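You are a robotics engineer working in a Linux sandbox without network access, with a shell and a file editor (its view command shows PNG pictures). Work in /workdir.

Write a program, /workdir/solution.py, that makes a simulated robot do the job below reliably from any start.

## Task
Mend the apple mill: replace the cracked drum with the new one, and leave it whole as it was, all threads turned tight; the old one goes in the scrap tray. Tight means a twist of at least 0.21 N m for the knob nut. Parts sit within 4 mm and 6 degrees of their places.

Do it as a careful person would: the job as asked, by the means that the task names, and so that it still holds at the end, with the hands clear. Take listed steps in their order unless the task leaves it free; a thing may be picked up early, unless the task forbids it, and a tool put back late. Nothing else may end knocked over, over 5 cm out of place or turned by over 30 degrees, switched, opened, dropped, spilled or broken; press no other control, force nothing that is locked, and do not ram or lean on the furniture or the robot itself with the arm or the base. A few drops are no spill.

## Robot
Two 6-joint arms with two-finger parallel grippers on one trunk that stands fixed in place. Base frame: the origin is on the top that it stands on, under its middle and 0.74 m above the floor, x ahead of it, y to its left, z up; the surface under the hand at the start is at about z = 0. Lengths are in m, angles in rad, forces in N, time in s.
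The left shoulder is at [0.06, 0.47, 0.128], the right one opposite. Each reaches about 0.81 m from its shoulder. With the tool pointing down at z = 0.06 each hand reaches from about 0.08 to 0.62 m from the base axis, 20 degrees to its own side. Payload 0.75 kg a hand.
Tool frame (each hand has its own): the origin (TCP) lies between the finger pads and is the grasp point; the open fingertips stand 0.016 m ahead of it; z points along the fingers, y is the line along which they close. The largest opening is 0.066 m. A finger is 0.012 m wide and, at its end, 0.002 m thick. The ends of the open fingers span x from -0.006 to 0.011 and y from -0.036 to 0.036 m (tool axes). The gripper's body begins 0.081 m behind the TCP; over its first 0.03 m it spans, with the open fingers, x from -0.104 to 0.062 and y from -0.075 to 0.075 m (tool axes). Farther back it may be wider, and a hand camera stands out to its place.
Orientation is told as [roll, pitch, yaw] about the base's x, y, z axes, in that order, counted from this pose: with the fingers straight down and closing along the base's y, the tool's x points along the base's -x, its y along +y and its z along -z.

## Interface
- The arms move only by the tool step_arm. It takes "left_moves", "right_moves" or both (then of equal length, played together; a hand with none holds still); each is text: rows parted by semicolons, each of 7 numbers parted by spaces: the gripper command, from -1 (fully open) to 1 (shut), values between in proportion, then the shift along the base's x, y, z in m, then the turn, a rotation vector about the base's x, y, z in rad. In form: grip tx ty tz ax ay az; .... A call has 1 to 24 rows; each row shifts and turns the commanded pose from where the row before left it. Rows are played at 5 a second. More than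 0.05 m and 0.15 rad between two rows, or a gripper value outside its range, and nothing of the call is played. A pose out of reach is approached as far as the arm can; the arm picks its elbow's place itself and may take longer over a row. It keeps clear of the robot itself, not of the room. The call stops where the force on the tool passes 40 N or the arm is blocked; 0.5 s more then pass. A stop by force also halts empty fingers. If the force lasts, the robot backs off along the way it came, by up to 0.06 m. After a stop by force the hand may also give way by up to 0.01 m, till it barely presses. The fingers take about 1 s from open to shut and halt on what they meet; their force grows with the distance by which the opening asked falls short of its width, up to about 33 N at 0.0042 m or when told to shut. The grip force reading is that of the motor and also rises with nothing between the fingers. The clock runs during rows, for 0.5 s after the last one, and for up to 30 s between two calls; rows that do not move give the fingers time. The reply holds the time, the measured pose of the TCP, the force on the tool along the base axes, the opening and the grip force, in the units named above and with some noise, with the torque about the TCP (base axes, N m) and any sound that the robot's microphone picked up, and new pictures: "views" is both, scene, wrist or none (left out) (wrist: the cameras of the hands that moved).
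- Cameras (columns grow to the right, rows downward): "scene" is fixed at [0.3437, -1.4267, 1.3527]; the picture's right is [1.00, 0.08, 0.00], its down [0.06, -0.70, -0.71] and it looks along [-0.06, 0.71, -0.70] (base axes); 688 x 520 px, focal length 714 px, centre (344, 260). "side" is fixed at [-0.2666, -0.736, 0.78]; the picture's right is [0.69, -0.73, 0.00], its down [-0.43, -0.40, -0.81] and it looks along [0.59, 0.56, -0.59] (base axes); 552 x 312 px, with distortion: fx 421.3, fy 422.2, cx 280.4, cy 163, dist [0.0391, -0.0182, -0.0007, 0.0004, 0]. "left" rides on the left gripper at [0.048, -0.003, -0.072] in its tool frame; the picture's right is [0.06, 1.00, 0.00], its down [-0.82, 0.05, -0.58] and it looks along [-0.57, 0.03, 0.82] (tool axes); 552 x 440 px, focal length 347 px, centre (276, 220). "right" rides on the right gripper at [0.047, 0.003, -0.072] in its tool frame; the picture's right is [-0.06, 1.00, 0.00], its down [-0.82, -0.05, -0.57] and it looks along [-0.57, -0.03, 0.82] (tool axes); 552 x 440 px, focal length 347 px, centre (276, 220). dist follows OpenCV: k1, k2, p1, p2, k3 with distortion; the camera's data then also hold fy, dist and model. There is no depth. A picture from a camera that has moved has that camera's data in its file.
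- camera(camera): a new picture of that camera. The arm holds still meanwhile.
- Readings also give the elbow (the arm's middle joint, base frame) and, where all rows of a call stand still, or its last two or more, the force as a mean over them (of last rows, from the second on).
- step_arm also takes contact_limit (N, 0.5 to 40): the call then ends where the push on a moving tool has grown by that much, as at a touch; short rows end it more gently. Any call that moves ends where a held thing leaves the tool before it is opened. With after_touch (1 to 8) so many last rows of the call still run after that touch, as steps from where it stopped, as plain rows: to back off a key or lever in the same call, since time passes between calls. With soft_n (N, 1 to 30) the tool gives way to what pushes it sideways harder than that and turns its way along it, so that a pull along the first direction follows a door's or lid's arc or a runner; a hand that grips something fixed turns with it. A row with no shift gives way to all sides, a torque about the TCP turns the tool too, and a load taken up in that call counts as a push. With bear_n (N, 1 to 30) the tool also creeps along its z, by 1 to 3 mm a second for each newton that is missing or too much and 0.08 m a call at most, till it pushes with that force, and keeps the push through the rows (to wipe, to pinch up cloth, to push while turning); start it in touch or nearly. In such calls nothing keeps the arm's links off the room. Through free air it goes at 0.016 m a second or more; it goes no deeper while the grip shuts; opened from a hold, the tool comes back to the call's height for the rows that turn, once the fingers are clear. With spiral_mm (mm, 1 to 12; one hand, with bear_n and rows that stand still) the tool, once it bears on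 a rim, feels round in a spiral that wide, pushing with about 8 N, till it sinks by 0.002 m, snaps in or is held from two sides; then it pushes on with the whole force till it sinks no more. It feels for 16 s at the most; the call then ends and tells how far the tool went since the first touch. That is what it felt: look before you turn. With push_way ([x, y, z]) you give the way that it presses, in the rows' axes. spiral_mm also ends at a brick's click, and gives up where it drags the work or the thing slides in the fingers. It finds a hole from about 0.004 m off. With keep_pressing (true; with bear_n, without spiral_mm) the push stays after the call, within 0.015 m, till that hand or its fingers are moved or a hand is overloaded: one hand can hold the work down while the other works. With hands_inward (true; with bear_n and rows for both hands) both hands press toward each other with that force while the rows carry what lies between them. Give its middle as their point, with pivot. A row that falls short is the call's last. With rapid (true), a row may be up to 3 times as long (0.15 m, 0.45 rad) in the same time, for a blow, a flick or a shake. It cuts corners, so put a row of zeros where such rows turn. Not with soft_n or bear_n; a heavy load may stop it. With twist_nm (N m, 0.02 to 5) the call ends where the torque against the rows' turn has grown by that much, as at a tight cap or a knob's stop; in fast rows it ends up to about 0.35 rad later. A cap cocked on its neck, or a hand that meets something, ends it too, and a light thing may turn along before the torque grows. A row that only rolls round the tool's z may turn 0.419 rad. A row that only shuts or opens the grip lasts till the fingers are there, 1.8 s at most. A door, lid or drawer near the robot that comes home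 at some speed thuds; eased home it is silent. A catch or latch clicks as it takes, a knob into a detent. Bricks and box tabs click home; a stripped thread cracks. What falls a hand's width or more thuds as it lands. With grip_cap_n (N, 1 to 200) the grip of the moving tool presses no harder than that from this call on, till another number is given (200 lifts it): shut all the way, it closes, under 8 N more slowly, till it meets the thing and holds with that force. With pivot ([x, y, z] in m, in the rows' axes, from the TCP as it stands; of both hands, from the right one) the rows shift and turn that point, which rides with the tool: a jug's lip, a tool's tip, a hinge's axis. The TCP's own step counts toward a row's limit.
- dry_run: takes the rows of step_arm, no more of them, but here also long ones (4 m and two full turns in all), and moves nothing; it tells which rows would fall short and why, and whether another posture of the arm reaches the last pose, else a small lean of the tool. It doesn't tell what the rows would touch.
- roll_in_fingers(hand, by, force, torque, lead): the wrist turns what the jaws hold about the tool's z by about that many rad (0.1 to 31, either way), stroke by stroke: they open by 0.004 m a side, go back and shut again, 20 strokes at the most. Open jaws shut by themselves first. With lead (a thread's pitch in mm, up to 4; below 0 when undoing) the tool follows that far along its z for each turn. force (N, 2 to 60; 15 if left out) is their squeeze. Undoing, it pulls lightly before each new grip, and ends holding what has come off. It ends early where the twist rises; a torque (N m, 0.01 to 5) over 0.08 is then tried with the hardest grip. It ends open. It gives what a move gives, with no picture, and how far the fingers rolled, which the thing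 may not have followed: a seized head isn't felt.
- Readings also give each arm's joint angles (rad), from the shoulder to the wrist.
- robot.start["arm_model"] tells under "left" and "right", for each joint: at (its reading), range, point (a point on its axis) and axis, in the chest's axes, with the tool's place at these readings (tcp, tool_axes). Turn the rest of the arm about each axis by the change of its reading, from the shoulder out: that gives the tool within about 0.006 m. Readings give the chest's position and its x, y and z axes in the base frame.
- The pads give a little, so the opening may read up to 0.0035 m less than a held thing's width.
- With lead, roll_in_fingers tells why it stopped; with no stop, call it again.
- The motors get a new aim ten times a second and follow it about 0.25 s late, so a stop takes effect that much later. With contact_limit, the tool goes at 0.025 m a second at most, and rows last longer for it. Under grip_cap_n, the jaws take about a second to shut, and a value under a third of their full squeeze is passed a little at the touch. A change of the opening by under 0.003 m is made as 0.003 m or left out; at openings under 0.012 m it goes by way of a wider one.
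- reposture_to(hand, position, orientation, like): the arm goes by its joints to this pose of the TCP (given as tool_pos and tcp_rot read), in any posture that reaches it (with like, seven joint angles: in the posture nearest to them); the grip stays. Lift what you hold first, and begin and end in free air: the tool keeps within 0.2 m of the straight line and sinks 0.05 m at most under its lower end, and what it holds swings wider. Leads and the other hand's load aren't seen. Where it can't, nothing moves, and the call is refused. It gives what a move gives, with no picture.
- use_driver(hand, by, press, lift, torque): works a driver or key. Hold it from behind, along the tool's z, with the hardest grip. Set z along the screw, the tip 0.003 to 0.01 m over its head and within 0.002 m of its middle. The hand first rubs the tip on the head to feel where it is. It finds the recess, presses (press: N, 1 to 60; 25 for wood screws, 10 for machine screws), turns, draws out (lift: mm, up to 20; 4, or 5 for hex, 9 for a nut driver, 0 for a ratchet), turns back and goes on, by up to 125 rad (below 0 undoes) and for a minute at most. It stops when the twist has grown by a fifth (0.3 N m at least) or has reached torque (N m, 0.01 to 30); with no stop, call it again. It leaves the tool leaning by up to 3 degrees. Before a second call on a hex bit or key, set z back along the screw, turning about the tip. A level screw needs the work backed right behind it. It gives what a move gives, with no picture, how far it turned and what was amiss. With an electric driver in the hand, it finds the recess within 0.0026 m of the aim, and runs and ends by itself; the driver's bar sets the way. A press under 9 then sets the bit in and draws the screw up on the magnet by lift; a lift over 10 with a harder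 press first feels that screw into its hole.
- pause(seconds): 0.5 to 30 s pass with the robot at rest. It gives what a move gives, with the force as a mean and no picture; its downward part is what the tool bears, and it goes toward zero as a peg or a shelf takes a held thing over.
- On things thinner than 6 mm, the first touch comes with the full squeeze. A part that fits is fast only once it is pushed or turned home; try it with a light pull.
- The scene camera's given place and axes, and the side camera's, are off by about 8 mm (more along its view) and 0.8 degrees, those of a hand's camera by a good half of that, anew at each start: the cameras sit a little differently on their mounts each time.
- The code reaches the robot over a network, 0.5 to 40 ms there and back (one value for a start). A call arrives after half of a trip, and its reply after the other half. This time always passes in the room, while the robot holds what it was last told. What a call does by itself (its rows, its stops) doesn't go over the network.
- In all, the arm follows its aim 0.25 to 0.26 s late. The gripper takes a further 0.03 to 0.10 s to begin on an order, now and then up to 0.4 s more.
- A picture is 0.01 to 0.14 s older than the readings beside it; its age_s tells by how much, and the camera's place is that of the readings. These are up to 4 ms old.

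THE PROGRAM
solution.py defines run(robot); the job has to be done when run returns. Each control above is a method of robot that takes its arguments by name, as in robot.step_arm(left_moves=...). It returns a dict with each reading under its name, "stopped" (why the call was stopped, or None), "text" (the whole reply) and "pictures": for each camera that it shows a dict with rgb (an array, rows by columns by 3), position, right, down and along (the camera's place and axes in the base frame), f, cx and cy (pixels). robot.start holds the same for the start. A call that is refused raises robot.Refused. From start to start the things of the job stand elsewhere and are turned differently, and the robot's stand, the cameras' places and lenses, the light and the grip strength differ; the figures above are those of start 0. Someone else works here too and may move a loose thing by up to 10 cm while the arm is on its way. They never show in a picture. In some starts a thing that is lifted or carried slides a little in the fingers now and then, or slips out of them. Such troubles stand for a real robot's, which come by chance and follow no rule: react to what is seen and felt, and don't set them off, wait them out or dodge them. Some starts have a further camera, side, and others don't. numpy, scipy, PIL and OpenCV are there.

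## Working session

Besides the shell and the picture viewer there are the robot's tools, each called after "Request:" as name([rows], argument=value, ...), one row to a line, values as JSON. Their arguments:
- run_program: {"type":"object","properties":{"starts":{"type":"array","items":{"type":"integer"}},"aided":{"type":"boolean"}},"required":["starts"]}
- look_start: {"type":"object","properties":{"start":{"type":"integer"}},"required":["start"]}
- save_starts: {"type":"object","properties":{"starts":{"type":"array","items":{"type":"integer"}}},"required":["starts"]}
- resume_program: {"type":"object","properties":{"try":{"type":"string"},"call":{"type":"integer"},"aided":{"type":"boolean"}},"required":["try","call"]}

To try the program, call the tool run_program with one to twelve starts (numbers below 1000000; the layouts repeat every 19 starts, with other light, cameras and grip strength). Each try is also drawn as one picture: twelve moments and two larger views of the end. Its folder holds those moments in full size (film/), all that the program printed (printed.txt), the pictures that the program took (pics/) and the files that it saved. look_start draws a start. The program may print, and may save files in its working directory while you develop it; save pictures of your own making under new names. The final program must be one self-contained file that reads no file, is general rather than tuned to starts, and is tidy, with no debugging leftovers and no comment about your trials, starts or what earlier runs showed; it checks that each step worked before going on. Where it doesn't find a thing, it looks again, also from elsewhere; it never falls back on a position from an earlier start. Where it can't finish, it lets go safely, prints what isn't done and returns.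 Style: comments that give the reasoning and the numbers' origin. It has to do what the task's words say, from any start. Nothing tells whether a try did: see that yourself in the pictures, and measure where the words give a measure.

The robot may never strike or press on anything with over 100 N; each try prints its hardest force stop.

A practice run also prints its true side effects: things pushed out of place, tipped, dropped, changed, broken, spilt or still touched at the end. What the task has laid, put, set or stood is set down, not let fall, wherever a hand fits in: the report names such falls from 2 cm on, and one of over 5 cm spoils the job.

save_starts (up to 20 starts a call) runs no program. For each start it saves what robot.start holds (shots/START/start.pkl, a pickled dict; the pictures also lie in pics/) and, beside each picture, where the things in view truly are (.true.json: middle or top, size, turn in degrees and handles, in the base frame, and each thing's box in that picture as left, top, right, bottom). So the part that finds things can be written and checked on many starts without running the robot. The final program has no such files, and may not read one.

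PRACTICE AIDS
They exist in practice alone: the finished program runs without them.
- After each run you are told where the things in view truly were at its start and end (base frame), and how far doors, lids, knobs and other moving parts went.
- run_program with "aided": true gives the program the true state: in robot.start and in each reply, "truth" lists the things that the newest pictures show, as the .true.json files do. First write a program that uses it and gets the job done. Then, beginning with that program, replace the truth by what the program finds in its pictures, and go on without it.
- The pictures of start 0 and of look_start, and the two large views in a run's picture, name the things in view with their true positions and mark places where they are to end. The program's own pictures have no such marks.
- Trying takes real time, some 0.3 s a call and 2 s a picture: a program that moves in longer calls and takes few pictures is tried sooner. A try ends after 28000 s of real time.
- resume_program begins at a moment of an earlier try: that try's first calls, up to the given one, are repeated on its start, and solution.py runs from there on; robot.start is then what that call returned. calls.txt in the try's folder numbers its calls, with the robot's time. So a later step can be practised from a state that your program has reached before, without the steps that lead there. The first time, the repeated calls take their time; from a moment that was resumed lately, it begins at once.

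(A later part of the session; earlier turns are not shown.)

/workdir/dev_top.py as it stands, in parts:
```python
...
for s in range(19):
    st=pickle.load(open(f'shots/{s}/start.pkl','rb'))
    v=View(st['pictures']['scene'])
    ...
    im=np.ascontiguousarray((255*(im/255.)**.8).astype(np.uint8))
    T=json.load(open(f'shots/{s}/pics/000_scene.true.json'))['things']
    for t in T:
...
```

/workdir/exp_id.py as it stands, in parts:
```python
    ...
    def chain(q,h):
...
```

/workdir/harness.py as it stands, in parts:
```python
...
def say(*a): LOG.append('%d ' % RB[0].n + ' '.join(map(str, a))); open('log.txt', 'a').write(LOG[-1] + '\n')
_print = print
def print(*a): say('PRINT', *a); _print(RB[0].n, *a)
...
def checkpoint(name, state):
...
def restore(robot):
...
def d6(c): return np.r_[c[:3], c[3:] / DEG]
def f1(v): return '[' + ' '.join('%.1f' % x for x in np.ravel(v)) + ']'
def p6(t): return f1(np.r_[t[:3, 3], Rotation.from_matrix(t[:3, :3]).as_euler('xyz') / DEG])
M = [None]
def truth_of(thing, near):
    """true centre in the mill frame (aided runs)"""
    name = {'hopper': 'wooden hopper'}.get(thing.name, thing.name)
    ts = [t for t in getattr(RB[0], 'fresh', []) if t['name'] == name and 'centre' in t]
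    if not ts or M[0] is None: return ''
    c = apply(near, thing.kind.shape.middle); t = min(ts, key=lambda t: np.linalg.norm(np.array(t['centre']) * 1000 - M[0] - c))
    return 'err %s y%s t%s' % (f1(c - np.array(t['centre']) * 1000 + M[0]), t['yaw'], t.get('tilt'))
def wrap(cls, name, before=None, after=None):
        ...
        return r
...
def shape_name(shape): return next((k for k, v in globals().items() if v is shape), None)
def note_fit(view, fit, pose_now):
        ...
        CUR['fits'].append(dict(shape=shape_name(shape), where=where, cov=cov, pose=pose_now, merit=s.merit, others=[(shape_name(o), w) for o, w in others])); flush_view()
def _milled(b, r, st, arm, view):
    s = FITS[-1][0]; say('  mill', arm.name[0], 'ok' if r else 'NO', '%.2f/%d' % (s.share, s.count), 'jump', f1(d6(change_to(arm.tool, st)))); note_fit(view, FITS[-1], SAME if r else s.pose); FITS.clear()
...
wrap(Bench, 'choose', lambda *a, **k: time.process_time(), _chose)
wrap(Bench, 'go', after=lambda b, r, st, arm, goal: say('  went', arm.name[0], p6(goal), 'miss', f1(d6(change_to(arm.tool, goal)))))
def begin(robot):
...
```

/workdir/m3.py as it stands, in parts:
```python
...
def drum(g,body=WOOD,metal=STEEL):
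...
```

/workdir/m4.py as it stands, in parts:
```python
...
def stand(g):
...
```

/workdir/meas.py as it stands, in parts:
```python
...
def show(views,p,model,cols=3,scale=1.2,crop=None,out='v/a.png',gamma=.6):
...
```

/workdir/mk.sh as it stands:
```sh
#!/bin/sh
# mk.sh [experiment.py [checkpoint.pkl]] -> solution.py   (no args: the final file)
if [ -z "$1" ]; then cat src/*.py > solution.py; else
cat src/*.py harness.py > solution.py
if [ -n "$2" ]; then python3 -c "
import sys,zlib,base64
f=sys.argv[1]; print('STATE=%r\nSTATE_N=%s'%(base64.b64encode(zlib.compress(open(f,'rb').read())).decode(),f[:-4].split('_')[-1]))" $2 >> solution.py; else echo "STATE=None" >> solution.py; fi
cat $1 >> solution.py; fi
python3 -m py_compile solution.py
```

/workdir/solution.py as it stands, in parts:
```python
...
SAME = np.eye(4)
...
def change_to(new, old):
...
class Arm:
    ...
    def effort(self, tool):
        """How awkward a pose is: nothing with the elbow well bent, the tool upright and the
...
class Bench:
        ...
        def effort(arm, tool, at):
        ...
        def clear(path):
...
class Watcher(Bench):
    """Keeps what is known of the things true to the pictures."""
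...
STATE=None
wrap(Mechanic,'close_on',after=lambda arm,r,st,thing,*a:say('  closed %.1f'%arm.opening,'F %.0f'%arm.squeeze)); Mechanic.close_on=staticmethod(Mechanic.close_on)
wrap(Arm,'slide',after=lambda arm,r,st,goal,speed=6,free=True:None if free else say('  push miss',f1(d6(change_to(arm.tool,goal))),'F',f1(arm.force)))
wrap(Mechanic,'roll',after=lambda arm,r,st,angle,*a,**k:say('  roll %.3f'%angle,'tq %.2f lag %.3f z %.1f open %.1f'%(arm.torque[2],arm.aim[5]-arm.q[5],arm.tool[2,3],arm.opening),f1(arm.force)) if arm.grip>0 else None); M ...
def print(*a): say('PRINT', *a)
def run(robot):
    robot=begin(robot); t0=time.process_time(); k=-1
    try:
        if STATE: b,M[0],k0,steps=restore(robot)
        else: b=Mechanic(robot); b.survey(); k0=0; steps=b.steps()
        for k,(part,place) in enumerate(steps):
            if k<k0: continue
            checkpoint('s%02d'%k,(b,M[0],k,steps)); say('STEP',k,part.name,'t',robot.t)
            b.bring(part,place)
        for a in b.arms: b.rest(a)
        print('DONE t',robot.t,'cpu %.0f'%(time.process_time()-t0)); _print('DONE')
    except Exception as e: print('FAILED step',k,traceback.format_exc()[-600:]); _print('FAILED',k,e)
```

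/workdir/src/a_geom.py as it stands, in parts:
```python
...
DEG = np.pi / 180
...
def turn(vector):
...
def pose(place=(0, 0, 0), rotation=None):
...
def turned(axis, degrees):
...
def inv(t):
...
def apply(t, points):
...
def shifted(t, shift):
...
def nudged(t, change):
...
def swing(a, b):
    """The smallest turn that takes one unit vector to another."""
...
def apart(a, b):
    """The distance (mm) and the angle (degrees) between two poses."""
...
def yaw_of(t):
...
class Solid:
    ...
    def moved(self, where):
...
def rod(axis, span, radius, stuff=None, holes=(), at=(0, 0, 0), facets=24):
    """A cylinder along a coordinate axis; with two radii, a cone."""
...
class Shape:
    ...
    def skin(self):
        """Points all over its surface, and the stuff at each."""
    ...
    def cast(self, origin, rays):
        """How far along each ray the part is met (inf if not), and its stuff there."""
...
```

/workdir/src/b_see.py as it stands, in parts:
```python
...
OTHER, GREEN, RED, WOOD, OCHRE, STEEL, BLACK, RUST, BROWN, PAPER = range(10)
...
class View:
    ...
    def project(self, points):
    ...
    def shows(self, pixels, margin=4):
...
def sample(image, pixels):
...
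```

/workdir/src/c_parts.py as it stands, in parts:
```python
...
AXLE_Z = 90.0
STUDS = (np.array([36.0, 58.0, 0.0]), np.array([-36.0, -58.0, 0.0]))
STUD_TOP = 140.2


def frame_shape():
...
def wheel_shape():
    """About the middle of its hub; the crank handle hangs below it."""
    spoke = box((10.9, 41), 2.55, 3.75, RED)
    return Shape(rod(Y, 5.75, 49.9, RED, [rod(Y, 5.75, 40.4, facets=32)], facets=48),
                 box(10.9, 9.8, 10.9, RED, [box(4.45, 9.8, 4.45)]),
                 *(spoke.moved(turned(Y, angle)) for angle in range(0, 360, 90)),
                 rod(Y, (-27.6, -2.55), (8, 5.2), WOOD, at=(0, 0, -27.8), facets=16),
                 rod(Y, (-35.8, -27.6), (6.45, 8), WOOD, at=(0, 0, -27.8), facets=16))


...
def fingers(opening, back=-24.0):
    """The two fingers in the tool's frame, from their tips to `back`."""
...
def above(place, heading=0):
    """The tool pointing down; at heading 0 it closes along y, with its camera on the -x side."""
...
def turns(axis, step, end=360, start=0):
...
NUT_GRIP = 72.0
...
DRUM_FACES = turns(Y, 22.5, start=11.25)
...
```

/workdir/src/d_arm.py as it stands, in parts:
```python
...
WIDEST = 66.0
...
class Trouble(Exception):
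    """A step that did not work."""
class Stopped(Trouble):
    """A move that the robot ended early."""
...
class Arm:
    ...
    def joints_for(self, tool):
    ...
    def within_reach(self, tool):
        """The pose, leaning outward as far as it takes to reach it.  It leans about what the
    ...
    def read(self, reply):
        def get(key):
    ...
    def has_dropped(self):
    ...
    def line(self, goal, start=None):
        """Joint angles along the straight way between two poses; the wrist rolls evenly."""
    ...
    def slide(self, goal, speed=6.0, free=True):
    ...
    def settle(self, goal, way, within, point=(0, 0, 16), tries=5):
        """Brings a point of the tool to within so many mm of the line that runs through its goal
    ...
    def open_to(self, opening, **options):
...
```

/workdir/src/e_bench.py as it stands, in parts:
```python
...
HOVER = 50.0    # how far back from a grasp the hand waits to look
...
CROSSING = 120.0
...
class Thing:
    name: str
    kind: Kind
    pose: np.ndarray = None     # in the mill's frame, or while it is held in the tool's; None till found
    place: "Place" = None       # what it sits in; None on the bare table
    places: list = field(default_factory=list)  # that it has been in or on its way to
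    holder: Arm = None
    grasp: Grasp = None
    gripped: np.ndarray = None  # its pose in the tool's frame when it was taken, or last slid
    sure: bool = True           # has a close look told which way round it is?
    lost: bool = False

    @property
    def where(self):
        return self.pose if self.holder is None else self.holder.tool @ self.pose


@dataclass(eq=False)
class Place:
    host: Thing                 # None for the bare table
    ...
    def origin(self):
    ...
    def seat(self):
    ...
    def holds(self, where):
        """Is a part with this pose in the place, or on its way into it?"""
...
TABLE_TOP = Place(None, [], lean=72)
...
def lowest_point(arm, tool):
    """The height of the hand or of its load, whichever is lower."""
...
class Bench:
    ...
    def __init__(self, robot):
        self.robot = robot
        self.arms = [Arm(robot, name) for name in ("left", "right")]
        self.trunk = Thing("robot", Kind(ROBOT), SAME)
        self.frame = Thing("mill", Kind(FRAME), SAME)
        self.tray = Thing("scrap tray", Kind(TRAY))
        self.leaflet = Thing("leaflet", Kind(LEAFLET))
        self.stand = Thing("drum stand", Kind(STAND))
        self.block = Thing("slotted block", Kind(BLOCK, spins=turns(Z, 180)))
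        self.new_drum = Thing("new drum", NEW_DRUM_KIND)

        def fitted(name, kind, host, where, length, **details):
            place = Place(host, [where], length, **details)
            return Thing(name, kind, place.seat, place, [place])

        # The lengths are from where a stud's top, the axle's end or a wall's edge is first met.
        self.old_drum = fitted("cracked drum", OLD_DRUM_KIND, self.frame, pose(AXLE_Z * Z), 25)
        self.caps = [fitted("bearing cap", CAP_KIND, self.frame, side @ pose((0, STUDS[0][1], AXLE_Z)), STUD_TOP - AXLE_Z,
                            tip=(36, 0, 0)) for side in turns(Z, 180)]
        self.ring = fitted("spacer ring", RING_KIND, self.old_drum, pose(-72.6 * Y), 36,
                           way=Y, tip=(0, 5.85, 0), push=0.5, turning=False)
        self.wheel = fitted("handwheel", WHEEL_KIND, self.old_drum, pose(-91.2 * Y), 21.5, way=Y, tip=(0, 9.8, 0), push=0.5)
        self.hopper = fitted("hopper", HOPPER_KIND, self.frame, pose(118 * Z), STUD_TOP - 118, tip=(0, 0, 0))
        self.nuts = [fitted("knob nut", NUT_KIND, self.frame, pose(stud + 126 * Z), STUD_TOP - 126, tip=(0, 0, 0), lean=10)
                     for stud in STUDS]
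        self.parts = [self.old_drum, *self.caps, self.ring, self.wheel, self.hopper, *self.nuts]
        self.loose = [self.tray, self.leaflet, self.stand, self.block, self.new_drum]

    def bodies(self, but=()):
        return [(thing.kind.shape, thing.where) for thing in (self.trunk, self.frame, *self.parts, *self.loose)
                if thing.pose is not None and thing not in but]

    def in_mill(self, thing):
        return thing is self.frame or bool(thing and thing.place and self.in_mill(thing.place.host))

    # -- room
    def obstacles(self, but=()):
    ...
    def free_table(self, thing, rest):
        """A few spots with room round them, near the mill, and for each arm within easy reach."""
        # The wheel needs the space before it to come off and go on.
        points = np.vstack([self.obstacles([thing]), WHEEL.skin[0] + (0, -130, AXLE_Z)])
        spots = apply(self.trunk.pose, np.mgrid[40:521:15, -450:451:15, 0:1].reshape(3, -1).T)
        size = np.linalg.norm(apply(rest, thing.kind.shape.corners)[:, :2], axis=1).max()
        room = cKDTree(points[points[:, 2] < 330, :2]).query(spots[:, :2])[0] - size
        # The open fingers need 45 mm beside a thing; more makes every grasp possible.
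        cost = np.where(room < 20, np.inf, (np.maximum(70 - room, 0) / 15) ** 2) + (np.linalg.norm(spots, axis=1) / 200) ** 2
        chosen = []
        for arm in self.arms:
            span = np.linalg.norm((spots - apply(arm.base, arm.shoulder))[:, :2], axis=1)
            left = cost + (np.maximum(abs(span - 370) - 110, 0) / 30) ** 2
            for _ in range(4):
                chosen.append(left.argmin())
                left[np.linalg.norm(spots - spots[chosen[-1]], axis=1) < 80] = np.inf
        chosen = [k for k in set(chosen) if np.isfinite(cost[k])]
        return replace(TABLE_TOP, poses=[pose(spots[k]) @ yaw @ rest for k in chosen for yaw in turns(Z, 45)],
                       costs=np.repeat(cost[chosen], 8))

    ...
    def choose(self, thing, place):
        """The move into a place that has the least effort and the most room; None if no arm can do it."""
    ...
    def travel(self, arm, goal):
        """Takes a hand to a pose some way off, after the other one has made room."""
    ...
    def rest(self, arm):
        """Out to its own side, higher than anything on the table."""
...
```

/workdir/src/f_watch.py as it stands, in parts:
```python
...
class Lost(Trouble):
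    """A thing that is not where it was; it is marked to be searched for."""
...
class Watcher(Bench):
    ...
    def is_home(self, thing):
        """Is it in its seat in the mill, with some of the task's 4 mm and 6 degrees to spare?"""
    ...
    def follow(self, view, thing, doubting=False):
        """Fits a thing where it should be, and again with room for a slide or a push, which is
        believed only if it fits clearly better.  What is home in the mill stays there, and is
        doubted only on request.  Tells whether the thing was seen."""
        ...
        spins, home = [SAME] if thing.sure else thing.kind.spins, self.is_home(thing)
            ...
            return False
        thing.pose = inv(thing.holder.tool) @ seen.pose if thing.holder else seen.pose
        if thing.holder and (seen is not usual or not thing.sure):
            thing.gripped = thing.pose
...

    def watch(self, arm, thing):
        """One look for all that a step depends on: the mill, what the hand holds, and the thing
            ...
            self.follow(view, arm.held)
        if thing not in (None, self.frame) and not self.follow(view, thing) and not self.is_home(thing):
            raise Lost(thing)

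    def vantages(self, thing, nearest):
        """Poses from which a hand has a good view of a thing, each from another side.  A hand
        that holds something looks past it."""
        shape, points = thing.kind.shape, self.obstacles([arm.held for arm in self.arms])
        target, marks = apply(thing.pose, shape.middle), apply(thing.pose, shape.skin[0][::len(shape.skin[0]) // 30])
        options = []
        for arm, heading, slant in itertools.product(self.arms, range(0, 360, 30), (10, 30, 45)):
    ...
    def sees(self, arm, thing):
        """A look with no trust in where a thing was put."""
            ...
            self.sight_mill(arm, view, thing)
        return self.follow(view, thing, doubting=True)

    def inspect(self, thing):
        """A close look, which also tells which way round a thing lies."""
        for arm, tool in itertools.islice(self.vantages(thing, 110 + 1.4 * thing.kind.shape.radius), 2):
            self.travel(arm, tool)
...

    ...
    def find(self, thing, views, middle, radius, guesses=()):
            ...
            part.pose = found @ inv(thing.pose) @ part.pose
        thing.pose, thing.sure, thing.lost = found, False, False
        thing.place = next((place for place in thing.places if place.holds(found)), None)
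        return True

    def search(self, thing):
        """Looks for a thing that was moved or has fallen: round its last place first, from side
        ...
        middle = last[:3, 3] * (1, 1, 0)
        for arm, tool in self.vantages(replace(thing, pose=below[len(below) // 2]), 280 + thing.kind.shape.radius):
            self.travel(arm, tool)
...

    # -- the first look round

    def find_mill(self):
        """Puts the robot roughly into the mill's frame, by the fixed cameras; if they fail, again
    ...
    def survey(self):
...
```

```bash
cd /workdir && cat > src/g_work.py <<'E'


# ------------------------------------------------------------------ handling

PITCH = 1.25          # of the studs' thread, by how far a nut rises in a turn
THREAD = 8.0          # how far a nut rises before it is free
STROKE = 2.75         # the wrist rolls so far to either side: seven of the head's eight lobes in all
# The task asks for 0.21 N m.  The reading holds up to 0.1 N m of the wrist's own friction, and the
# lobes begin to slip in the fingers from about 0.4 N m on.
TIGHT = 0.42
# Where a part is tried next if it does not go in: the same spot once more, then round about it.
FEELING = [(0, 0)] * 2 + [(size * np.cos(angle), size * np.sin(angle)) for size in (1.0, 1.9)
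                          for angle in np.array([0, 180, 90, 270, 45, 225, 135, 315]) * DEG]


class Mechanic(Watcher):
    """Takes parts out of their places and puts them into others."""

    # -- taking

    def pick(self, thing, move):
        arm, grasp, thing.grasp = move.arm, move.grasp, move.grasp
        self.travel(arm, arm.within_reach(thing.pose @ grasp.tool @ pose(-HOVER * Z)))
        self.watch(arm, thing)
        arm.open_to(grasp.opening)
        arm.slide(arm.within_reach(thing.pose @ grasp.tool @ pose(-16 * Z)), 7)
        self.watch(arm, thing)
        if thing in self.nuts and thing.place:
            self.unscrew(arm, thing)
        else:
            tool = thing.pose @ grasp.tool
            arm.slide(tool, 4)
            arm.settle(tool, tool[:3, 2], 0.7)
            # The pads centre the part between them; the rest of the hand's miss stays.
            miss = (inv(arm.tool) @ tool)[:3, 3] * (1, 0, 1)
            self.close_on(arm, thing)
            self.hold(arm, thing, pose(miss) @ inv(grasp.tool))
        self.withdraw(arm)

    @staticmethod
    def close_on(arm, thing, force=200):
        arm.open_to(0, grip_cap_n=force)
        if abs(arm.opening - thing.grasp.width) > 2.5 + 0.04 * thing.grasp.width:
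            found, thing.sure = arm.opening, False
            arm.open_to(thing.grasp.opening)
            raise Trouble(f"the fingers closed to {found:.0f} mm, which is not the {thing.name}'s width")

    @staticmethod
    def hold(arm, thing, gripped):
        arm.held, thing.holder, thing.pose, thing.gripped = thing, arm, gripped, gripped

    def withdraw(self, arm):
        """Draws the held part straight out of its place, or lifts it off the table.  One that
        jams is let go, so that it can settle and be taken anew."""
        thing, place = arm.held, arm.held.place
        if place is None:
            return arm.slide(arm.within_reach(shifted(arm.tool, 20 * Z)), 4, free=False)
        left = place.depth + 6 + (thing.where - place.seat)[:3, 3] @ place.inward
        goal = arm.within_reach(shifted(arm.tool, -max(left, 0) * place.inward))
        with suppress(Stopped):
            arm.slide(goal, 4, free=False)
        if (arm.tool - goal)[:3, 3] @ place.inward > 7:
            self.let_go(arm)
            thing.sure = False
            raise Trouble(f"the {thing.name} does not come free")
        thing.place = None

    # -- putting

    def put(self, thing, move):
        arm, place = move.arm, move.place
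        thing.pose, thing.gripped = thing.pose @ inv(move.twin), thing.gripped @ inv(move.twin)
        planned, first = thing.pose, place.origin @ move.local

        def goal(back=0.0, aside=0.0):
            where = place.origin @ move.local
            return pose(where[:3, 3] + aside - back * place.inward, (where if place.turning else first)[:3, :3])

        if place.host is None:
            self.travel(arm, arm.within_reach(goal(CROSSING) @ inv(thing.pose)))
            self.watch_table(arm, first)
        self.travel(arm, arm.within_reach(goal(place.depth + 25) @ inv(thing.pose)))
        self.watch(arm, place.host)
        if planned[2, :3] @ thing.pose[2, :3] < np.cos(10 * DEG):
            raise Trouble(f"the {thing.name} has turned in the fingers")
        if thing in self.nuts and place.host:
            self.start_thread(arm, place, goal)
            self.screw(arm, thing)
        else:
            (self.set_down if place.tip is None else self.slot_in if place is self.slot else self.insert)(arm, place, goal)
            self.let_go(arm)
        self.back_off(arm)
        self.check(arm, thing, place)

    def line_up(self, arm, place, goal, back, aside):
        """Holds the part's tip before its seat until a look finds it there."""
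        thing = arm.held
        for _ in range(3):
            tool = goal(back, aside) @ inv(thing.pose)
            if apart(tool, arm.tool)[0] > 5:
                arm.slide(tool, 4)
            arm.settle(tool, place.inward, 0.35, apply(thing.pose, place.tip or (0, 0, 0)))
            self.watch(arm, place.host)
            miss = apply(thing.where - goal(back, aside), place.tip or (0, 0, 0))
            if np.linalg.norm(np.cross(miss, place.inward)) < (0.5 if place.tip else 1.0) and apart(thing.where, goal())[1] < 1.5:
                break
        thing.place = place

    def set_down(self, arm, place, goal):
        """Lowers the held part until the hand stays behind its aim."""
        thing = arm.held
        if place.host:
            self.line_up(arm, place, goal, place.depth + 4, 0)
        arm.slide(goal(10) @ inv(thing.pose), 4)
        for back in (4, 0, -4, -8, -12):
            tool = goal(back) @ inv(thing.pose)
            arm.slide(tool, 2, free=False)
            if (tool - arm.tool)[:3, 3] @ place.inward > 3:
                return
        raise Trouble(f"nothing bears the {thing.name}")

    def insert(self, arm, place, goal):
        """Pushes the held part home in short steps with a look after each: a part that catches
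        gives way in the fingers long before the soft arm feels it."""
        thing, level = arm.held, place.depth
        for aside in FEELING @ np.linalg.svd([place.inward])[2][1:]:
            if level > place.depth - 3:
                self.line_up(arm, place, goal, place.depth + 4, aside)
            else:
                arm.slide(goal(level + 4, aside) @ inv(thing.pose), 2, free=False)
            for back in (*np.arange(level - 6, 3, -9), -place.push):
                arm.slide(goal(back, aside) @ inv(thing.pose), 2, free=False)
                self.watch(arm, place.host)
                level = apply(goal() - thing.where, place.tip) @ place.inward
                if level > max(back + 3.5, 2.2):
                    break
            else:
                return
            level = min(level, place.depth)
        raise Trouble(f"the {thing.name} does not go in")

    def slot_in(self, arm, place, goal):
        """The slot is only 1.2 mm wider than the wheel.  Leaning, the rim has one low edge, which finds
        the slot from 2 mm off; that edge is drawn against the slot's side, and the wheel is righted."""
        wheel = arm.held

        def leaning(back=0.0, aside=0.0, lean=15):
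            foot, (along, across) = goal(-WHEEL_RADIUS)[:3, 3], place.origin[:3, :2].T
            return pose(foot + aside * across + back * Z) @ turned(along, lean) @ shifted(goal(), -foot)

        self.line_up(arm, place, leaning, place.depth + 5, 3.5)
        for step in ((place.depth, 3.5), (place.depth - 2, -1.5), (place.depth - 6, -1.2, 7), (-place.push, -0.3, 0)):
            arm.slide(leaning(*step) @ inv(wheel.pose), 2, free=False)
        self.watch(arm, place.host)
        if (wheel.where - goal())[2, 3] > 4:
            raise Trouble(f"the {wheel.name} does not go into the slot")

    @staticmethod
    def let_go(arm):
        thing = arm.held
        thing.pose, thing.holder, arm.held = thing.where, None, None
        # Easing the push first keeps the hand from springing at the part as it opens.
        arm.follow([arm.q], 2, free=False)
        arm.open_to(thing.grasp.opening)

    @staticmethod
    def back_off(arm):
        arm.slide(arm.within_reach(arm.tool @ pose(-HOVER * Z)), 7)
        arm.open_to(WIDEST)

    def check(self, arm, thing, place):
        """Sees that a part has stayed where it was put.  If it does not seem so, a look from
        elsewhere is to decide.  A nut that was felt to come tight need not show."""
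        left = thing.pose, thing.place
        if not self.sees(arm, thing):
            thing.sure = thing.tight
        elif place.host and not self.has_arrived(thing, place):
            (thing.pose, thing.place), thing.sure = left, False

    # -- the knob nuts

    @staticmethod
    def roll(arm, angle, lead=0.0, step=0.39, **options):
        """Rolls the wrist, clockwise from above, and goes down by `lead` mm a turn."""
        change = arm.joints_for(shifted(arm.tool, -lead * angle / (2 * np.pi) * Z)) - arm.joints_for(arm.tool)
        change[5] = -arm.side * angle
        arm.play([arm.aim + change * share for share in np.linspace(0, 1, 1 + int(np.ceil(abs(angle) / step)))[1:]], **options)

    def grip_nut(self, arm, nut, rise, roll, force=200):
        """Winds the open fingers back to `roll` and shuts them on a nut that stands `rise` above its seat.
        The height is reckoned and not taken from the hand, which would creep down on the hopper."""
        nut.pose, nut.sure, nut.tight = shifted(nut.place.seat, rise * Z), False, False
        self.roll(arm, roll + arm.side * arm.aim[5])
        tool = above(nut.pose[:3, 3] + NUT_GRIP * Z)
        tool = tool @ turned(Z, (roll + arm.side * arm.joints_for(tool)[5]) / DEG)
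        if apart(tool, arm.tool)[0] > 6:
            arm.slide(tool, 4)
        arm.settle(tool, -Z, 1.2, tries=3)
        self.close_on(arm, nut, force)

    @staticmethod
    def comes_off(arm):
        """A light pull: 6 mm of aim are about 20 N.  The hand goes back if the nut holds."""
        aim, height = arm.aim, arm.tool[2, 3]
        arm.slide(shifted(arm.tool, 6 * Z), 4, free=False)
        if arm.tool[2, 3] - height > 3:
            return True
        arm.play([aim])
        return False

    def unscrew(self, arm, nut):
        rise = float(np.clip((nut.pose - nut.place.seat)[2, 3], 0, THREAD))
        for _ in range(14):
            self.grip_nut(arm, nut, rise, STROKE)
            self.roll(arm, -2 * STROKE, PITCH)
            rise = min(rise + PITCH * STROKE / np.pi, THREAD)
            if self.comes_off(arm):
                return self.hold(arm, nut, inv(nut.grasp.tool))
            arm.open_to(42)
        raise Trouble("a knob nut does not come off")

    def start_thread(self, arm, place, goal):
        """Sets the held nut on its stud and turns it until it holds against a pull."""
        nut = arm.held
        self.roll(arm, -STROKE + arm.side * arm.aim[5])
        for aside in FEELING[:10] @ np.eye(3)[:2]:
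            yaw = turned(Z, yaw_of(nut.where) / DEG)
            self.line_up(arm, place, lambda *where: goal(*where) @ yaw, place.depth + 5, aside)
            tool = goal(THREAD - 2.5, aside) @ yaw @ inv(nut.pose)
            arm.slide(tool, 2, free=False)
            # With its foot on the stud, a nut that sits askew swivels straight in the fingers.
            arm.slide(nudged(tool, np.r_[(goal(0, aside) - tool)[:2, 3], 0, swing(tool[:3, 2], -Z)]), 2, free=False)
            self.roll(arm, 2 * STROKE, PITCH)
            if not self.comes_off(arm):
                return self.let_go(arm)
            self.roll(arm, -2 * STROKE)
        raise Trouble("a knob nut does not take the thread")

    def screw(self, arm, nut):
        """Runs a nut down with a light grip until it bears, then tightens it with the full one."""
        rise = THREAD - PITCH * STROKE / np.pi
        for _ in range(12):
            self.grip_nut(arm, nut, rise, -STROKE, 15)
            try:
                self.roll(arm, 2 * STROKE, PITCH, 0.39 if rise > 2.5 else 0.23, twist_nm=0.15)
            except Stopped:
                arm.open_to(42)
                self.tighten(arm, nut, rise)
            arm.open_to(42)
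            if nut.tight:
                return
            rise = max(rise - PITCH * STROKE / np.pi, 0)
        raise Trouble("a knob nut does not come tight")

    def tighten(self, arm, nut, rise):
        """The wrist's motor gives 9 N m for each rad that it is kept from its aim, so steps of
        0.012 rad raise the twist by 0.1 N m at most."""
        self.grip_nut(arm, nut, rise, 0)
        for _ in range(60):
            self.roll(arm, 0.012 if arm.torque[2] > 0.12 else 0.03)
            if arm.torque[2] > TIGHT:
                nut.pose, nut.tight = nut.place.seat, True
                return self.roll(arm, -0.03)

    # -- whole moves

    def has_arrived(self, thing, place):
        if thing.holder or thing.place is not (place if place.host else None):
            return False
        if place.host is None:
            return thing.pose[2, 2] > np.cos(10 * DEG)
        return not self.in_mill(thing) or self.is_home(thing) and (thing.tight or thing not in self.nuts)

    def plan(self, thing, place):
        """The next move toward a place: straight there if it can be; else to the block or the
        table for a new grip, as nearly upright as can be."""
        in_block = [spare for spare in thing.places if spare.host is self.block and spare not in (place, thing.place)]
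        for target in itertools.chain([place], in_block, (self.free_table(thing, rest) for rest in thing.kind.rests)):
            if move := self.choose(thing, target):
                return move
        raise Trouble(f"no arm can take the {thing.name} where it is to go")

    def clear_hands(self):
        """Gets the hands out of whatever a move that failed has left them in."""
        for arm in self.arms:
            if arm.has_dropped():
                arm.held.lost = True
                self.let_go(arm)
            elif arm.held and arm.held.place:
                self.withdraw(arm)
            elif not arm.held and arm.grip == 1:
                arm.open_to(arm.opening + 12)
            if not arm.held and arm.grip > -1:
                self.back_off(arm)

    def bring(self, thing, place):
        """Gets a part from wherever it is to a place.  After a trouble it begins again from what it then sees."""
        suspects = []
        if place.host and place not in thing.places:
            thing.places.append(place)
        for _ in range(12):
            try:
                self.clear_hands()
                while suspects:
                    with suppress(Trouble):
                        self.make_sure(suspects.pop())
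                for needed in (place.host, thing):
                    if needed and not needed.holder and (needed.lost or not needed.sure):
                        self.make_sure(needed)
                if self.has_arrived(thing, place):
                    return
                if not thing.holder:
                    self.pick(thing, self.plan(thing, place))
                self.put(thing, self.plan(thing, place))
            except Trouble as trouble:
                print(f"Trying again: {trouble}.")
                # What was in the way may be a thing that someone has moved.
                suspects = self.near_hands() if isinstance(trouble, Stopped) else []
        raise Trouble(f"the {thing.name} could not be put in its place")

    def steps(self):
        """The leaflet's order backwards, and then forwards with the new drum."""
        return [*((part, TABLE_TOP) for part in (*self.nuts, self.hopper)),
                (self.wheel, self.slot), (self.ring, self.pocket), *((cap, TABLE_TOP) for cap in self.caps),
                (self.old_drum, self.scrap), (self.new_drum, self.old_drum.place),
                *((cap, cap.place) for cap in self.caps),
                *((part, replace(part.place, host=self.new_drum)) for part in (self.ring, self.wheel)),
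                *((part, part.place) for part in (self.hopper, *self.nuts))]

    def stand_clear(self):
        """Sets down anything that is still held, at worst just where the hand is, and takes the hands away."""
        with suppress(Trouble):
            self.clear_hands()
        for arm in self.arms:
            with suppress(Trouble):
                if arm.held:
                    self.put(arm.held, self.plan(arm.held, TABLE_TOP))
            with suppress(Trouble):
                if arm.held:
                    arm.follow(arm.line(shifted(arm.tool, -(lowest_point(arm, arm.tool) + 5) * Z)), 4, free=False, contact_limit=15)
            with suppress(Trouble):
                if arm.held:
                    self.let_go(arm)
                self.clear_hands()
                self.rest(arm)


def run(robot):
    mechanic = Mechanic(robot)
    steps = mechanic.steps()
    try:
        mechanic.survey()
        while steps:
            mechanic.bring(*steps[0])
            del steps[0]
        # The cracked drum is the one thing that has lain loose since it was put in its place.
        steps, mechanic.old_drum.sure = [(mechanic.old_drum, mechanic.scrap)], False
        mechanic.bring(*steps[0])
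        print("The mill is mended, and the cracked drum lies in the scrap tray.")
    except Trouble as trouble:
        print(f"Giving up: {trouble}.  Not done:")
        for thing, place in steps:
            print(f"  the {thing.name} to the {place.host.name if place.host else 'table'}")
    mechanic.stand_clear()
E
python3 - <<'E'
import re
def sub(f,a,b,n=1):
    s=open(f).read(); assert s.count(a)>=1,(f,a); open(f,'w').write(s.replace(a,b) if n==0 else s.replace(a,b,n))
sub('src/c_parts.py','STUD_TOP = 140.2\n','STUD_TOP = 140.2\nWHEEL_RADIUS = 49.9\n')
sub('src/c_parts.py','rod(Y, 5.75, 49.9, RED','rod(Y, 5.75, WHEEL_RADIUS, RED')
e='src/e_bench.py'
sub(e,'''    lost: bool = False
''','''    lost: bool = False
    faint: bool = False         # was it missed by a look although it was there?
    tight: bool = False
''')
sub(e,'''        self.loose = [self.tray, self.leaflet, self.stand, self.block, self.new_drum]
''','''        self.loose = [self.tray, self.leaflet, self.stand, self.block, self.new_drum]
        # The block has a slot for the wheel and a pocket for the ring, which keep both upright.
        self.slot = Place(self.block, [pose((0, -27.55, 54.7)) @ roll for roll in turns(Y, 15, 46, -45)], 13.2,
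                          tip=(0, 0, -WHEEL_RADIUS), lean=72)
        self.pocket = Place(self.block, [pose((0, 19.75, 27.5))], 4, lean=72, play=7)
        self.scrap = Place(self.tray, [pose(27.5 * Z) @ side @ pose(17 * Y) @ roll for side in turns(Z, 180) for roll in DRUM_FACES[:4]],
                           21, play=32)
        self.shunned = np.zeros((0, 3))     # spots on the table that did not look bare
''')
sub(e,"WHEEL.skin[0] + (0, -130, AXLE_Z)])","WHEEL.skin[0] + (0, -130, AXLE_Z), self.shunned])")
f='src/f_watch.py'
sub(f,'''        thing.pose = inv(thing.holder.tool) @ seen.pose if thing.holder else seen.pose
''','''        found = min((seen.pose @ twin for twin in thing.kind.twins), key=lambda alike: apart(alike, where)[1])
        thing.pose = inv(thing.holder.tool) @ found if thing.holder else found
''')
sub(f,'''        if thing not in (None, self.frame) and not self.follow(view, thing) and not self.is_home(thing):
            raise Lost(thing)

    def vantages(self, thing, nearest):
        """Poses from which a hand has a good view of a thing, each from another side.  A hand
        that holds something looks past it."""
        shape, points = thing.kind.shape, self.obstacles([arm.held for arm in self.arms])
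        target, marks = apply(thing.pose, shape.middle), apply(thing.pose, shape.skin[0][::len(shape.skin[0]) // 30])
''','''        if thing not in (None, self.frame) and not self.follow(view, thing) and not (self.is_home(thing) or thing.faint):
            raise Lost(thing)
        return view

    def watch_table(self, arm, spot):
        """Sees that nothing has been moved to where the held part is to stand."""
        view, thing = self.watch(arm, None), arm.held
        reach = np.linalg.norm((apply(spot, thing.kind.shape.corners) - spot[:3, 3])[:, :2], axis=1).max() + 20
        cells = np.mgrid[-reach:reach:3, -reach:reach:3, 0:1].T[0]
        points = (cells + spot[:3, 3] * (1, 1, 0)).reshape(-1, 3)
        pixels = view.project(points)[0]
        strange = (sample(view.looks[OTHER], pixels[None])[0] < 128) & view.shows(pixels) & np.isinf(view.cast(pixels, self.bodies())[0])
        strange = strange.reshape(cells.shape[:2]) & (np.linalg.norm(cells, axis=2) < reach)
        # A known thing may show a few mm beside its place; the smallest part leaves 15 cells after that is pared off.
        if cv2.erode(np.uint8(strange), None).sum() > 10:
            self.shunned = np.vstack([self.shunned, points[strange.ravel()]])
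            raise Stopped(f"something lies where the {thing.name} was to stand")

    def vantages(self, thing, guess, nearest):
        """Poses from which a hand has a good view of a thing at a guessed pose, each from
        another side.  A hand that holds something looks past it."""
        shape, points = thing.kind.shape, self.obstacles([arm.held for arm in self.arms])
        target, marks = apply(guess, shape.middle), apply(guess, shape.skin[0][::len(shape.skin[0]) // 30])
''')
sub(f,'''        return self.follow(view, thing, doubting=True)

''','''        if not self.follow(view, thing, doubting=True):
            return False
        thing.place = thing.place_at(thing.pose)
        return True

''')
sub(f,"self.vantages(thing, 110 +","self.vantages(thing, thing.pose, 110 +")
sub(f,"        thing.pose, thing.sure, thing.lost = found, False, False\n        thing.place = next((place for place in thing.places if place.holds(found)), None)\n","        thing.pose, thing.place, thing.sure, thing.lost = found, thing.place_at(found), False, False\n")
sub(f,"self.vantages(replace(thing, pose=below[len(below) // 2]), 280","self.vantages(thing, below[len(below) // 2], 280")
sub(f,'''    # -- the first look round
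''','''    def make_sure(self, thing):
        """Learns where a thing is: by a close look, and if that misses it by a search."""
        if not thing.lost:
            with suppress(Lost):
                return self.inspect(thing)
        last = thing.pose
        if thing.place and not self.in_mill(thing):
            # It has most likely gone along with what it sits in.
            self.make_sure(thing.place.host)
        self.search(thing)
        self.inspect(thing)
        thing.faint = apart(thing.pose, last)[0] < 8

    def near_hands(self):
        """The small loose things that a push of 10 cm could have brought into a hand's way."""
        return [thing for thing in (*self.parts, self.new_drum, self.block)
                if not (thing.holder or thing.place)
                and any(np.linalg.norm((thing.pose - arm.tool)[:2, 3]) < 170 + thing.kind.shape.radius for arm in self.arms)]

    # -- the first look round
''')
sub(e,'''        return self.pose if self.holder is None else self.holder.tool @ self.pose
''','''        return self.pose if self.holder is None else self.holder.tool @ self.pose

    def place_at(self, where):
        return next((place for place in reversed(self.places) if place.holds(where)), None)
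''')
E
./mk.sh && echo ok
```

```text
ok
```

```bash
cd /workdir && python3 - <<'E'
def sub(f,a,b,n=1):
    s=open(f).read(); assert s.count(a)>=1,(f,a); open(f,'w').write(s.replace(a,b,n))
h='harness.py'
s=open(h).read()
i=s.index('def _milled'); j=s.index("wrap(Bench, 'go'")
s=s[:i]+'''def _milled(b, r, st, arm, view, *a):
    s = FITS[-1][0]; say('  mill', arm.name[0], 'ok' if r else 'NO', '%.2f/%d' % (s.share, s.count), 'jump', f1(d6(change_to(arm.tool, st)))); note_fit(view, FITS[-1], SAME if r else s.pose); FITS.clear()
wrap(Watcher, 'sight_mill', lambda b, arm, view, *a: arm.tool, _milled)
def _followed(b, r, st, view, thing, doubting=False):
    before, n = st; us = FITS[:n]; u = max(us, key=lambda f: f[0].merit); w = FITS[-1][0]
    ref = thing.holder.tool[:3, :3] if thing.holder else np.eye(3); c = change_to(thing.where, before).reshape(2, 3) @ ref
    say('  %s %s' % ('held' if thing.holder else 'see', thing.name), 'ok' if r else 'NO', '%.2f/%d %.2f' % (u[0].merit, u[0].count, w.merit if len(FITS) > n else 0), 'WIDE' if len(FITS) > n and w.merit > u[0].merit + .08 else '', 'd', f1(d6(c.ravel())), truth_of(thing, thing.where), ' '.join('%.2f' % f[0].merit for f in us) if n > 1 else '')
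    note_fit(view, u, thing.where if r else u[0].pose); FITS.clear()
wrap(Watcher, 'follow', lambda b, view, thing, *a, **k: (FITS.clear(), (thing.where, 1 if thing.sure else len(thing.kind.spins)))[1], _followed)
def _fitted(shape, r, st, *a):
    say('  find', shape_name(shape), None if r is None else p6(r), ' '.join('%.2f' % f[0].merit for f in FITS)); FITS.clear()
wrap(Watcher, 'best_fit', lambda *a: FITS.clear(), _fitted); Watcher.best_fit = staticmethod(Watcher.best_fit)
def _chose(b, r, st, thing, place, *a, **k):
    if r is None: return say(' choose', thing.name, 'NONE') if place.poses else None
    arm = r.arm; g = place.origin @ r.local @ r.twin @ r.grasp.tool; s = thing.where @ r.grasp.tool
    say(' choose', thing.name, '->', place.host.name if place.host else 'table', arm.name, 'from', p6(s), 'e%.1f' % arm.effort(s), 'to', p6(g), 'e%.1f' % arm.effort(g), '%.1fs' % (time.process_time() - st))
wrap(Bench, 'choose', lambda *a, **k: time.process_time(), _chose)
for _n in ('inspect', 'search'): wrap(Watcher, _n, lambda b, thing, _n=_n: say(' ' + _n, thing.name))
'''+s[j:]+'''wrap(Mechanic,'close_on',after=lambda arm,r,st,thing,*a:say('  closed %.1f'%arm.opening,'F %.0f'%arm.squeeze)); Mechanic.close_on=staticmethod(Mechanic.close_on)
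wrap(Arm,'slide',after=lambda arm,r,st,goal,speed=6,free=True:None if free else say('  push miss',f1(d6(change_to(arm.tool,goal))),'F',f1(arm.force)))
wrap(Mechanic,'roll',after=lambda arm,r,st,angle,*a,**k:say('  roll %.3f'%angle,'tq %.2f lag %.3f z %.1f open %.1f'%(arm.torque[2],arm.aim[5]-arm.q[5],arm.tool[2,3],arm.opening),f1(arm.force)) if arm.grip>0 else None); Mechanic.roll=staticmethod(Mechanic.roll)
def job(robot, trick=None):
    """the job with checkpoints; trick(b, k, steps) may return True to end"""
    import resource
    robot=begin(robot); t0=time.process_time(); k=-1
    try:
        if STATE: b,M[0],k0,steps=restore(robot)
        else: b=Mechanic(robot); steps=b.steps()+[(b.old_drum,b.scrap)]; b.survey(); k0=0
        for k,(part,place) in enumerate(steps):
            if k<k0: continue
            checkpoint('s%02d'%k,(b,M[0],k,steps)); say('STEP',k,part.name,'t',robot.t,'rss',resource.getrusage(0).ru_maxrss//1024)
            if trick and trick(b,k,steps): break
            if k==16: part.sure=False
            b.bring(part,place)
        b.stand_clear()
        print('DONE t',robot.t,'cpu %.0f'%(time.process_time()-t0))
    except Exception as e: say('FAILED step',k,traceback.format_exc()[-1500:]); _print('FAILED',k,repr(e))
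'''
open(h,'w').write(s)
open('exp17.py','w').write('def run(robot): job(robot)\n')
E
./mk.sh exp17.py; python3 -m pyflakes solution.py 2>&1 | head; df -h /workdir | tail -1; du -sh runs; ls shots/0 shots/0/pics; ls runs/036_start7 | head -30; head -60 runs/036_start7/log.txt | cut -c1-200
```

```text
python3.13: No module named pyflakes
/dev/vda        252G  3.0G   79G   4% /
1.5G	runs
shots/0:
pics
start.pkl

shots/0/pics:
000_left.json
000_left.png
000_left.true.json
000_right.json
000_right.png
000_right.true.json
000_scene.json
000_scene.png
000_scene.true.json
000_side.json
000_side.png
000_side.true.json
calls.txt
ck_s00_54.pkl
ck_s01_128.pkl
ck_s02_203.pkl
ck_s03_232.pkl
ck_s04_282.pkl
ck_s05_324.pkl
ck_s06_358.pkl
ck_s07_387.pkl
ck_s08_422.pkl
ck_s09_468.pkl
ck_s10_520.pkl
ck_s11_576.pkl
ck_s12_611.pkl
ck_s13_656.pkl
ck_s14_694.pkl
ck_s15_775.pkl
film
film.png
log.txt
pics
printed.txt
solution.py
view_0006_left.pkl
view_0010_left.pkl
view_0014_left.pkl
view_0017_left.pkl
view_0021_left.pkl
view_0026_left.pkl
view_0034_right.pkl
0   find None [151.0 -9.1 -18.0 -0.8 0.6 0.1] 0.66 0.60 0.13 0.14 0.13 0.23 0.52 0.50 0.11 0.12 0.12 0.20
5   went l [0.2 111.2 356.2 -180.0 5.0 89.9] miss [-0.1 -0.0 0.3 -0.1 0.0 -0.0]
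6   mill l ok 0.74/339 jump [-5.0 -1.1 -1.2 0.2 -1.1 -4.6]
9   went l [-95.8 96.1 345.4 -180.0 10.0 134.9] miss [-0.4 -0.4 0.9 -0.3 -0.1 -0.1]
10   mill l ok 0.79/392 jump [1.5 -4.0 0.6 0.4 0.3 -0.1]
13   went l [87.4 103.8 345.4 -180.0 10.0 49.9] miss [-0.0 0.1 0.3 -0.3 -0.1 0.2]
14   mill l ok 0.80/396 jump [0.3 2.0 0.0 -0.2 -0.1 0.2]
16   went l [143.8 268.9 344.7 180.0 10.0 179.9] miss [1.0 -1.1 1.9 -0.2 -0.2 -0.0]
20   went l [69.0 269.0 378.4 -178.4 -3.8 179.8] miss [0.5 -0.4 0.6 0.2 -0.0 -0.1]
25   went l [85.0 281.5 358.7 180.0 5.0 29.9] miss [1.0 1.2 0.1 -0.2 -0.1 -0.0]
30   went l [149.8 508.9 330.0 180.0 0.0 179.9] miss [-0.1 0.5 0.6 -0.0 -0.1 0.2]
33   went r [-0.2 -111.2 356.2 -180.0 5.0 -90.1] miss [-0.7 0.2 -0.2 -0.2 0.1 0.0]
34   mill r ok 0.67/277 jump [0.8 1.4 -4.3 -2.1 -0.5 -7.1]
37   went r [-96.1 -95.8 345.4 -180.0 10.0 -135.1] miss [-0.9 0.4 0.4 -0.2 0.1 0.1]
38   mill r ok 0.73/348 jump [1.1 -8.5 -1.0 0.5 0.5 -0.0]
40   went r [87.0 -104.1 345.4 180.0 10.0 -50.1] miss [0.5 1.0 1.3 0.1 -0.3 0.1]
41   mill r ok 0.81/349 jump [-0.8 0.5 -0.1 -0.1 -0.1 -0.0]
44   went r [142.9 -251.1 344.7 180.0 10.0 179.9] miss [0.1 -0.1 1.3 0.3 -0.3 -0.0]
48   went r [68.1 -251.0 378.4 178.4 -3.8 -180.0] miss [0.5 0.7 1.7 0.4 -0.3 0.2]
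53   went r [84.1 -263.5 358.7 180.0 5.0 -30.1] miss [-0.0 -0.8 1.0 -0.0 -0.4 0.1]
54   find TRAY [178.1 260.1 -6.2 -1.0 -0.3 -179.7] 0.60 0.67 0.59 0.66 0.07 0.09 0.08 0.09 0.14 0.08 0.07 0.05
54   find LEAFLET [349.2 -219.4 -0.7 0.8 0.7 74.9] 0.55 0.61 0.42 0.33 0.41 0.14 0.68 0.77 0.23 0.19 0.33 0.43
54   find STAND [-15.9 270.1 1.7 0.6 -0.4 2.1] 0.36 0.42 0.80 0.72 0.36 0.43 0.81 0.73 0.18 0.24 0.18 0.21
54   find BLOCK [-25.0 -262.7 -0.5 0.3 -0.7 0.0] 0.62 0.51 0.80 0.65 0.15 0.18 0.10 0.13 0.31 0.21 0.39 0.33
54   find NEW_DRUM [-121.1 256.0 22.8 2.6 -5.3 -124.8] 0.61 0.67 0.45 0.53 0.24 0.29 0.12 0.14 0.14 0.17 0.22 0.23
54 CHECKPOINT s00
54 STEP 0 knob nut t 111.4
54  choose knob nut left from [36.0 58.0 198.0 180.0 0.0 -157.5] e0.0 to [156.7 57.0 71.0 180.0 0.0 -157.5] e0.0 0.2s
59   went r [148.8 -488.0 330.0 180.0 0.0 -179.8] miss [0.2 -0.1 0.5 0.2 0.0 -0.0]
62   went l [36.0 58.0 248.0 180.0 0.0 -157.5] miss [-1.1 -0.9 0.5 -0.6 0.1 0.0]
63   mill l ok 0.89/210 jump [0.5 0.3 -0.5 -0.1 0.1 -0.0]
63   see knob nut ok 0.60/65 0.67  d [-0.3 -0.2 0.6 0.0 -0.3 0.4] err [-0.5 -0.2 1.0] y-90.0 t0 
66   mill l ok 0.85/158 jump [-0.4 -1.0 0.7 0.3 -0.2 0.1]
66   see knob nut ok 0.62/86 0.70 WIDE d [3.5 2.4 0.6 2.5 -3.3 -0.2] err [0.6 0.5 1.5] y-90.0 t0 
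69   closed 31.3 F 33
70   roll -5.500 tq -0.03 lag 0.015 z 200.8 open 31.0 [1.4 -8.8 1.2]
71   push miss [-0.1 0.1 -5.9 0.2 0.2 -0.0] F [-1.5 4.7 -21.1]
75   closed 31.0 F 33
76   roll -5.500 tq -0.01 lag 0.016 z 202.6 open 31.0 [-1.0 0.3 -3.2]
77   push miss [-0.1 0.0 -5.9 0.5 0.1 0.0] F [-2.3 4.4 -19.9]
81   closed 31.0 F 33
82   roll -5.500 tq -0.04 lag 0.007 z 203.7 open 31.0 [-0.3 1.4 -5.1]
83   push miss [0.0 0.1 -5.8 0.6 0.3 -0.2] F [-1.8 7.1 -22.2]
88   closed 30.6 F 33
89   roll -5.500 tq -0.02 lag 0.009 z 203.1 open 30.6 [-1.6 4.4 1.0]
90   push miss [0.1 -0.2 -5.9 0.7 0.3 0.1] F [-2.9 9.5 -10.3]
95   closed 31.0 F 33
96   roll -5.500 tq -0.03 lag 0.009 z 205.5 open 30.2 [1.1 -2.3 -2.9]
97   push miss [-0.0 0.0 -5.8 0.5 0.2 0.0] F [-2.2 6.4 -19.5]
104   closed 30.2 F 33
105   roll -5.500 tq -0.01 lag 0.013 z 207.0 open 30.2 [0.4 -6.8 -2.1]
106   push miss [0.0 -0.0 -5.8 0.7 0.2 0.2] F [-2.6 5.0 -21.8]
111   closed 30.2 F 33
112   roll -5.500 tq 0.00 lag 0.007 z 208.6 open 29.9 [-0.4 1.9 -0.3]
113   push miss [-0.6 0.5 1.5 0.2 0.1 0.1] F [-1.1 2.9 -5.2]
114   push miss [-0.1 -0.1 2.7 -0.1 -0.1 -0.1] F [-0.8 3.1 -4.1]
114  choose knob nut left from [35.0 59.0 220.9 179.9 -0.2 -99.9] e0.7 to [156.7 57.0 71.0 180.0 0.0 -157.5] e0.0 0.0s
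118   went l [156.7 57.0 96.0 180.0 0.0 -157.5] miss [-1.2 1.3 2.2 -0.7 -0.2 -0.4]
119   held knob nut ok 0.71/76 0.73  d [0.9 -0.0 3.1 -0.1 0.2 2.7] err [0.1 -1.5 -0.2] y-94.0 t1 
121   push miss [0.0 -0.2 0.1 -0.0 0.1 -0.1] F [0.6 -0.1 2.1]
```

```bash
cd /workdir && cat > t_mill.py <<'E'
from lib import *
class R:
    Refused=Exception
for s in range(19):
    r=R(); r.start=pickle.load(open(f'shots/{s}/start.pkl','rb')); r.start.pop('truth',None)
    tr=json.load(open(f'shots/{s}/pics/000_scene.true.json')); tr=tr if isinstance(tr,list) else tr.get('things',tr)
    h=[t for t in tr if t['name']=='wooden hopper'][0]
    t0=time.time(); b=Mechanic(r)
    F=[]; l0=locate
    import lib
    def loc(*a,**k):
        x=l0(*a,**k); F.append(x.merit); return x
    lib.locate=loc
    try: b.find_mill()
    except Exception as e: print(s,'FAIL',repr(e),np.array(F)); continue
    finally: lib.locate=l0
    m=inv(b.trunk.pose); print(s,m[:2,3]-np.array(h['centre'][:2])*1000,'%.1f'%(yaw_of(m)/DEG),np.array(F),'%.1fs'%(time.time()-t0))
E
python3 t_mill.py | head -30
```

```text
0 [-4.67  5.49] -0.0 [0.16 0.18 0.46 0.5  0.23 0.61 0.14 0.21 0.62 0.58 0.17 0.14] 4.8s
1 [2.93 5.26] 0.2 [0.2  0.27 0.58 0.51 0.72 0.68 0.15 0.15 0.23 0.27 0.21 0.23] 4.5s
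2 [-4.15  8.72] 0.1 [0.21 0.18 0.64 0.5  0.54 0.43 0.23 0.2  0.15 0.18 0.22 0.15] 4.0s
3 [ 2.09 -2.51] -0.2 [0.69 0.52 0.15 0.2  0.56 0.46 0.18 0.19 0.15 0.24 0.12 0.17] 4.8s
4 [-5.26  1.89] -0.4 [0.16 0.24 0.75 0.57 0.63 0.48 0.27 0.22 0.25 0.29 0.16 0.16] 4.9s
5 [ 6.43 11.52] 0.2 [0.2  0.24 0.52 0.4  0.18 0.33 0.13 0.24 0.63 0.49 0.15 0.2 ] 4.3s
6 [-4.12 -8.61] 0.0 [0.56 0.4  0.14 0.15 0.71 0.47 0.15 0.14 0.15 0.17 0.16 0.19] 4.5s
7 [-5.23 -4.12] 0.9 [0.67 0.62 0.16 0.18 0.16 0.43 0.12 0.29 0.12 0.15 0.54 0.49] 5.0s
8 [ -4.31 -10.75] -0.1 [0.67 0.6  0.57 0.5  0.24 0.15 0.17 0.16 0.18 0.24 0.15 0.16] 4.5s
9 [4.38 2.47] 0.3 [0.14 0.21 0.68 0.54 0.1  0.19 0.52 0.48 0.13 0.22 0.52 0.45] 5.1s
10 [-2.67 -9.05] 0.4 [0.17 0.18 0.71 0.59 0.56 0.5  0.16 0.14 0.21 0.18 0.15 0.13] 5.2s
11 [-12.55  -7.29] 179.6 [0.18 0.23 0.52 0.39 0.29 0.31 0.16 0.2  0.16 0.19 0.47 0.39] 4.2s
12 [ 4.91 -1.15] 0.2 [0.2  0.24 0.15 0.17 0.63 0.58 0.2  0.18 0.37 0.57 0.53 0.42] 4.8s
13 [ 1.5  -4.84] 0.3 [0.13 0.11 0.23 0.18 0.59 0.44 0.77 0.44 0.16 0.18 0.14 0.12] 5.6s
14 [-3.21 -4.56] -0.4 [0.61 0.64 0.18 0.25 0.56 0.51 0.2  0.24 0.12 0.21 0.18 0.14] 5.4s
15 [-11.35  -9.59] -0.1 [0.65 0.55 0.2  0.16 0.53 0.43 0.16 0.11 0.15 0.15 0.21 0.31] 4.8s
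16 [1.   5.98] 0.0 [0.7  0.65 0.17 0.15 0.21 0.28 0.55 0.52 0.13 0.13 0.14 0.13] 5.0s
17 [ 7.83 11.34] 0.1 [0.15 0.17 0.75 0.6  0.25 0.22 0.63 0.51 0.13 0.2  0.18 0.3 ] 4.8s
18 [-3.8  -4.13] -0.0 [0.75 0.46 0.54 0.4  0.14 0.19 0.19 0.16 0.75 0.45 0.23 0.19] 5.1s
```

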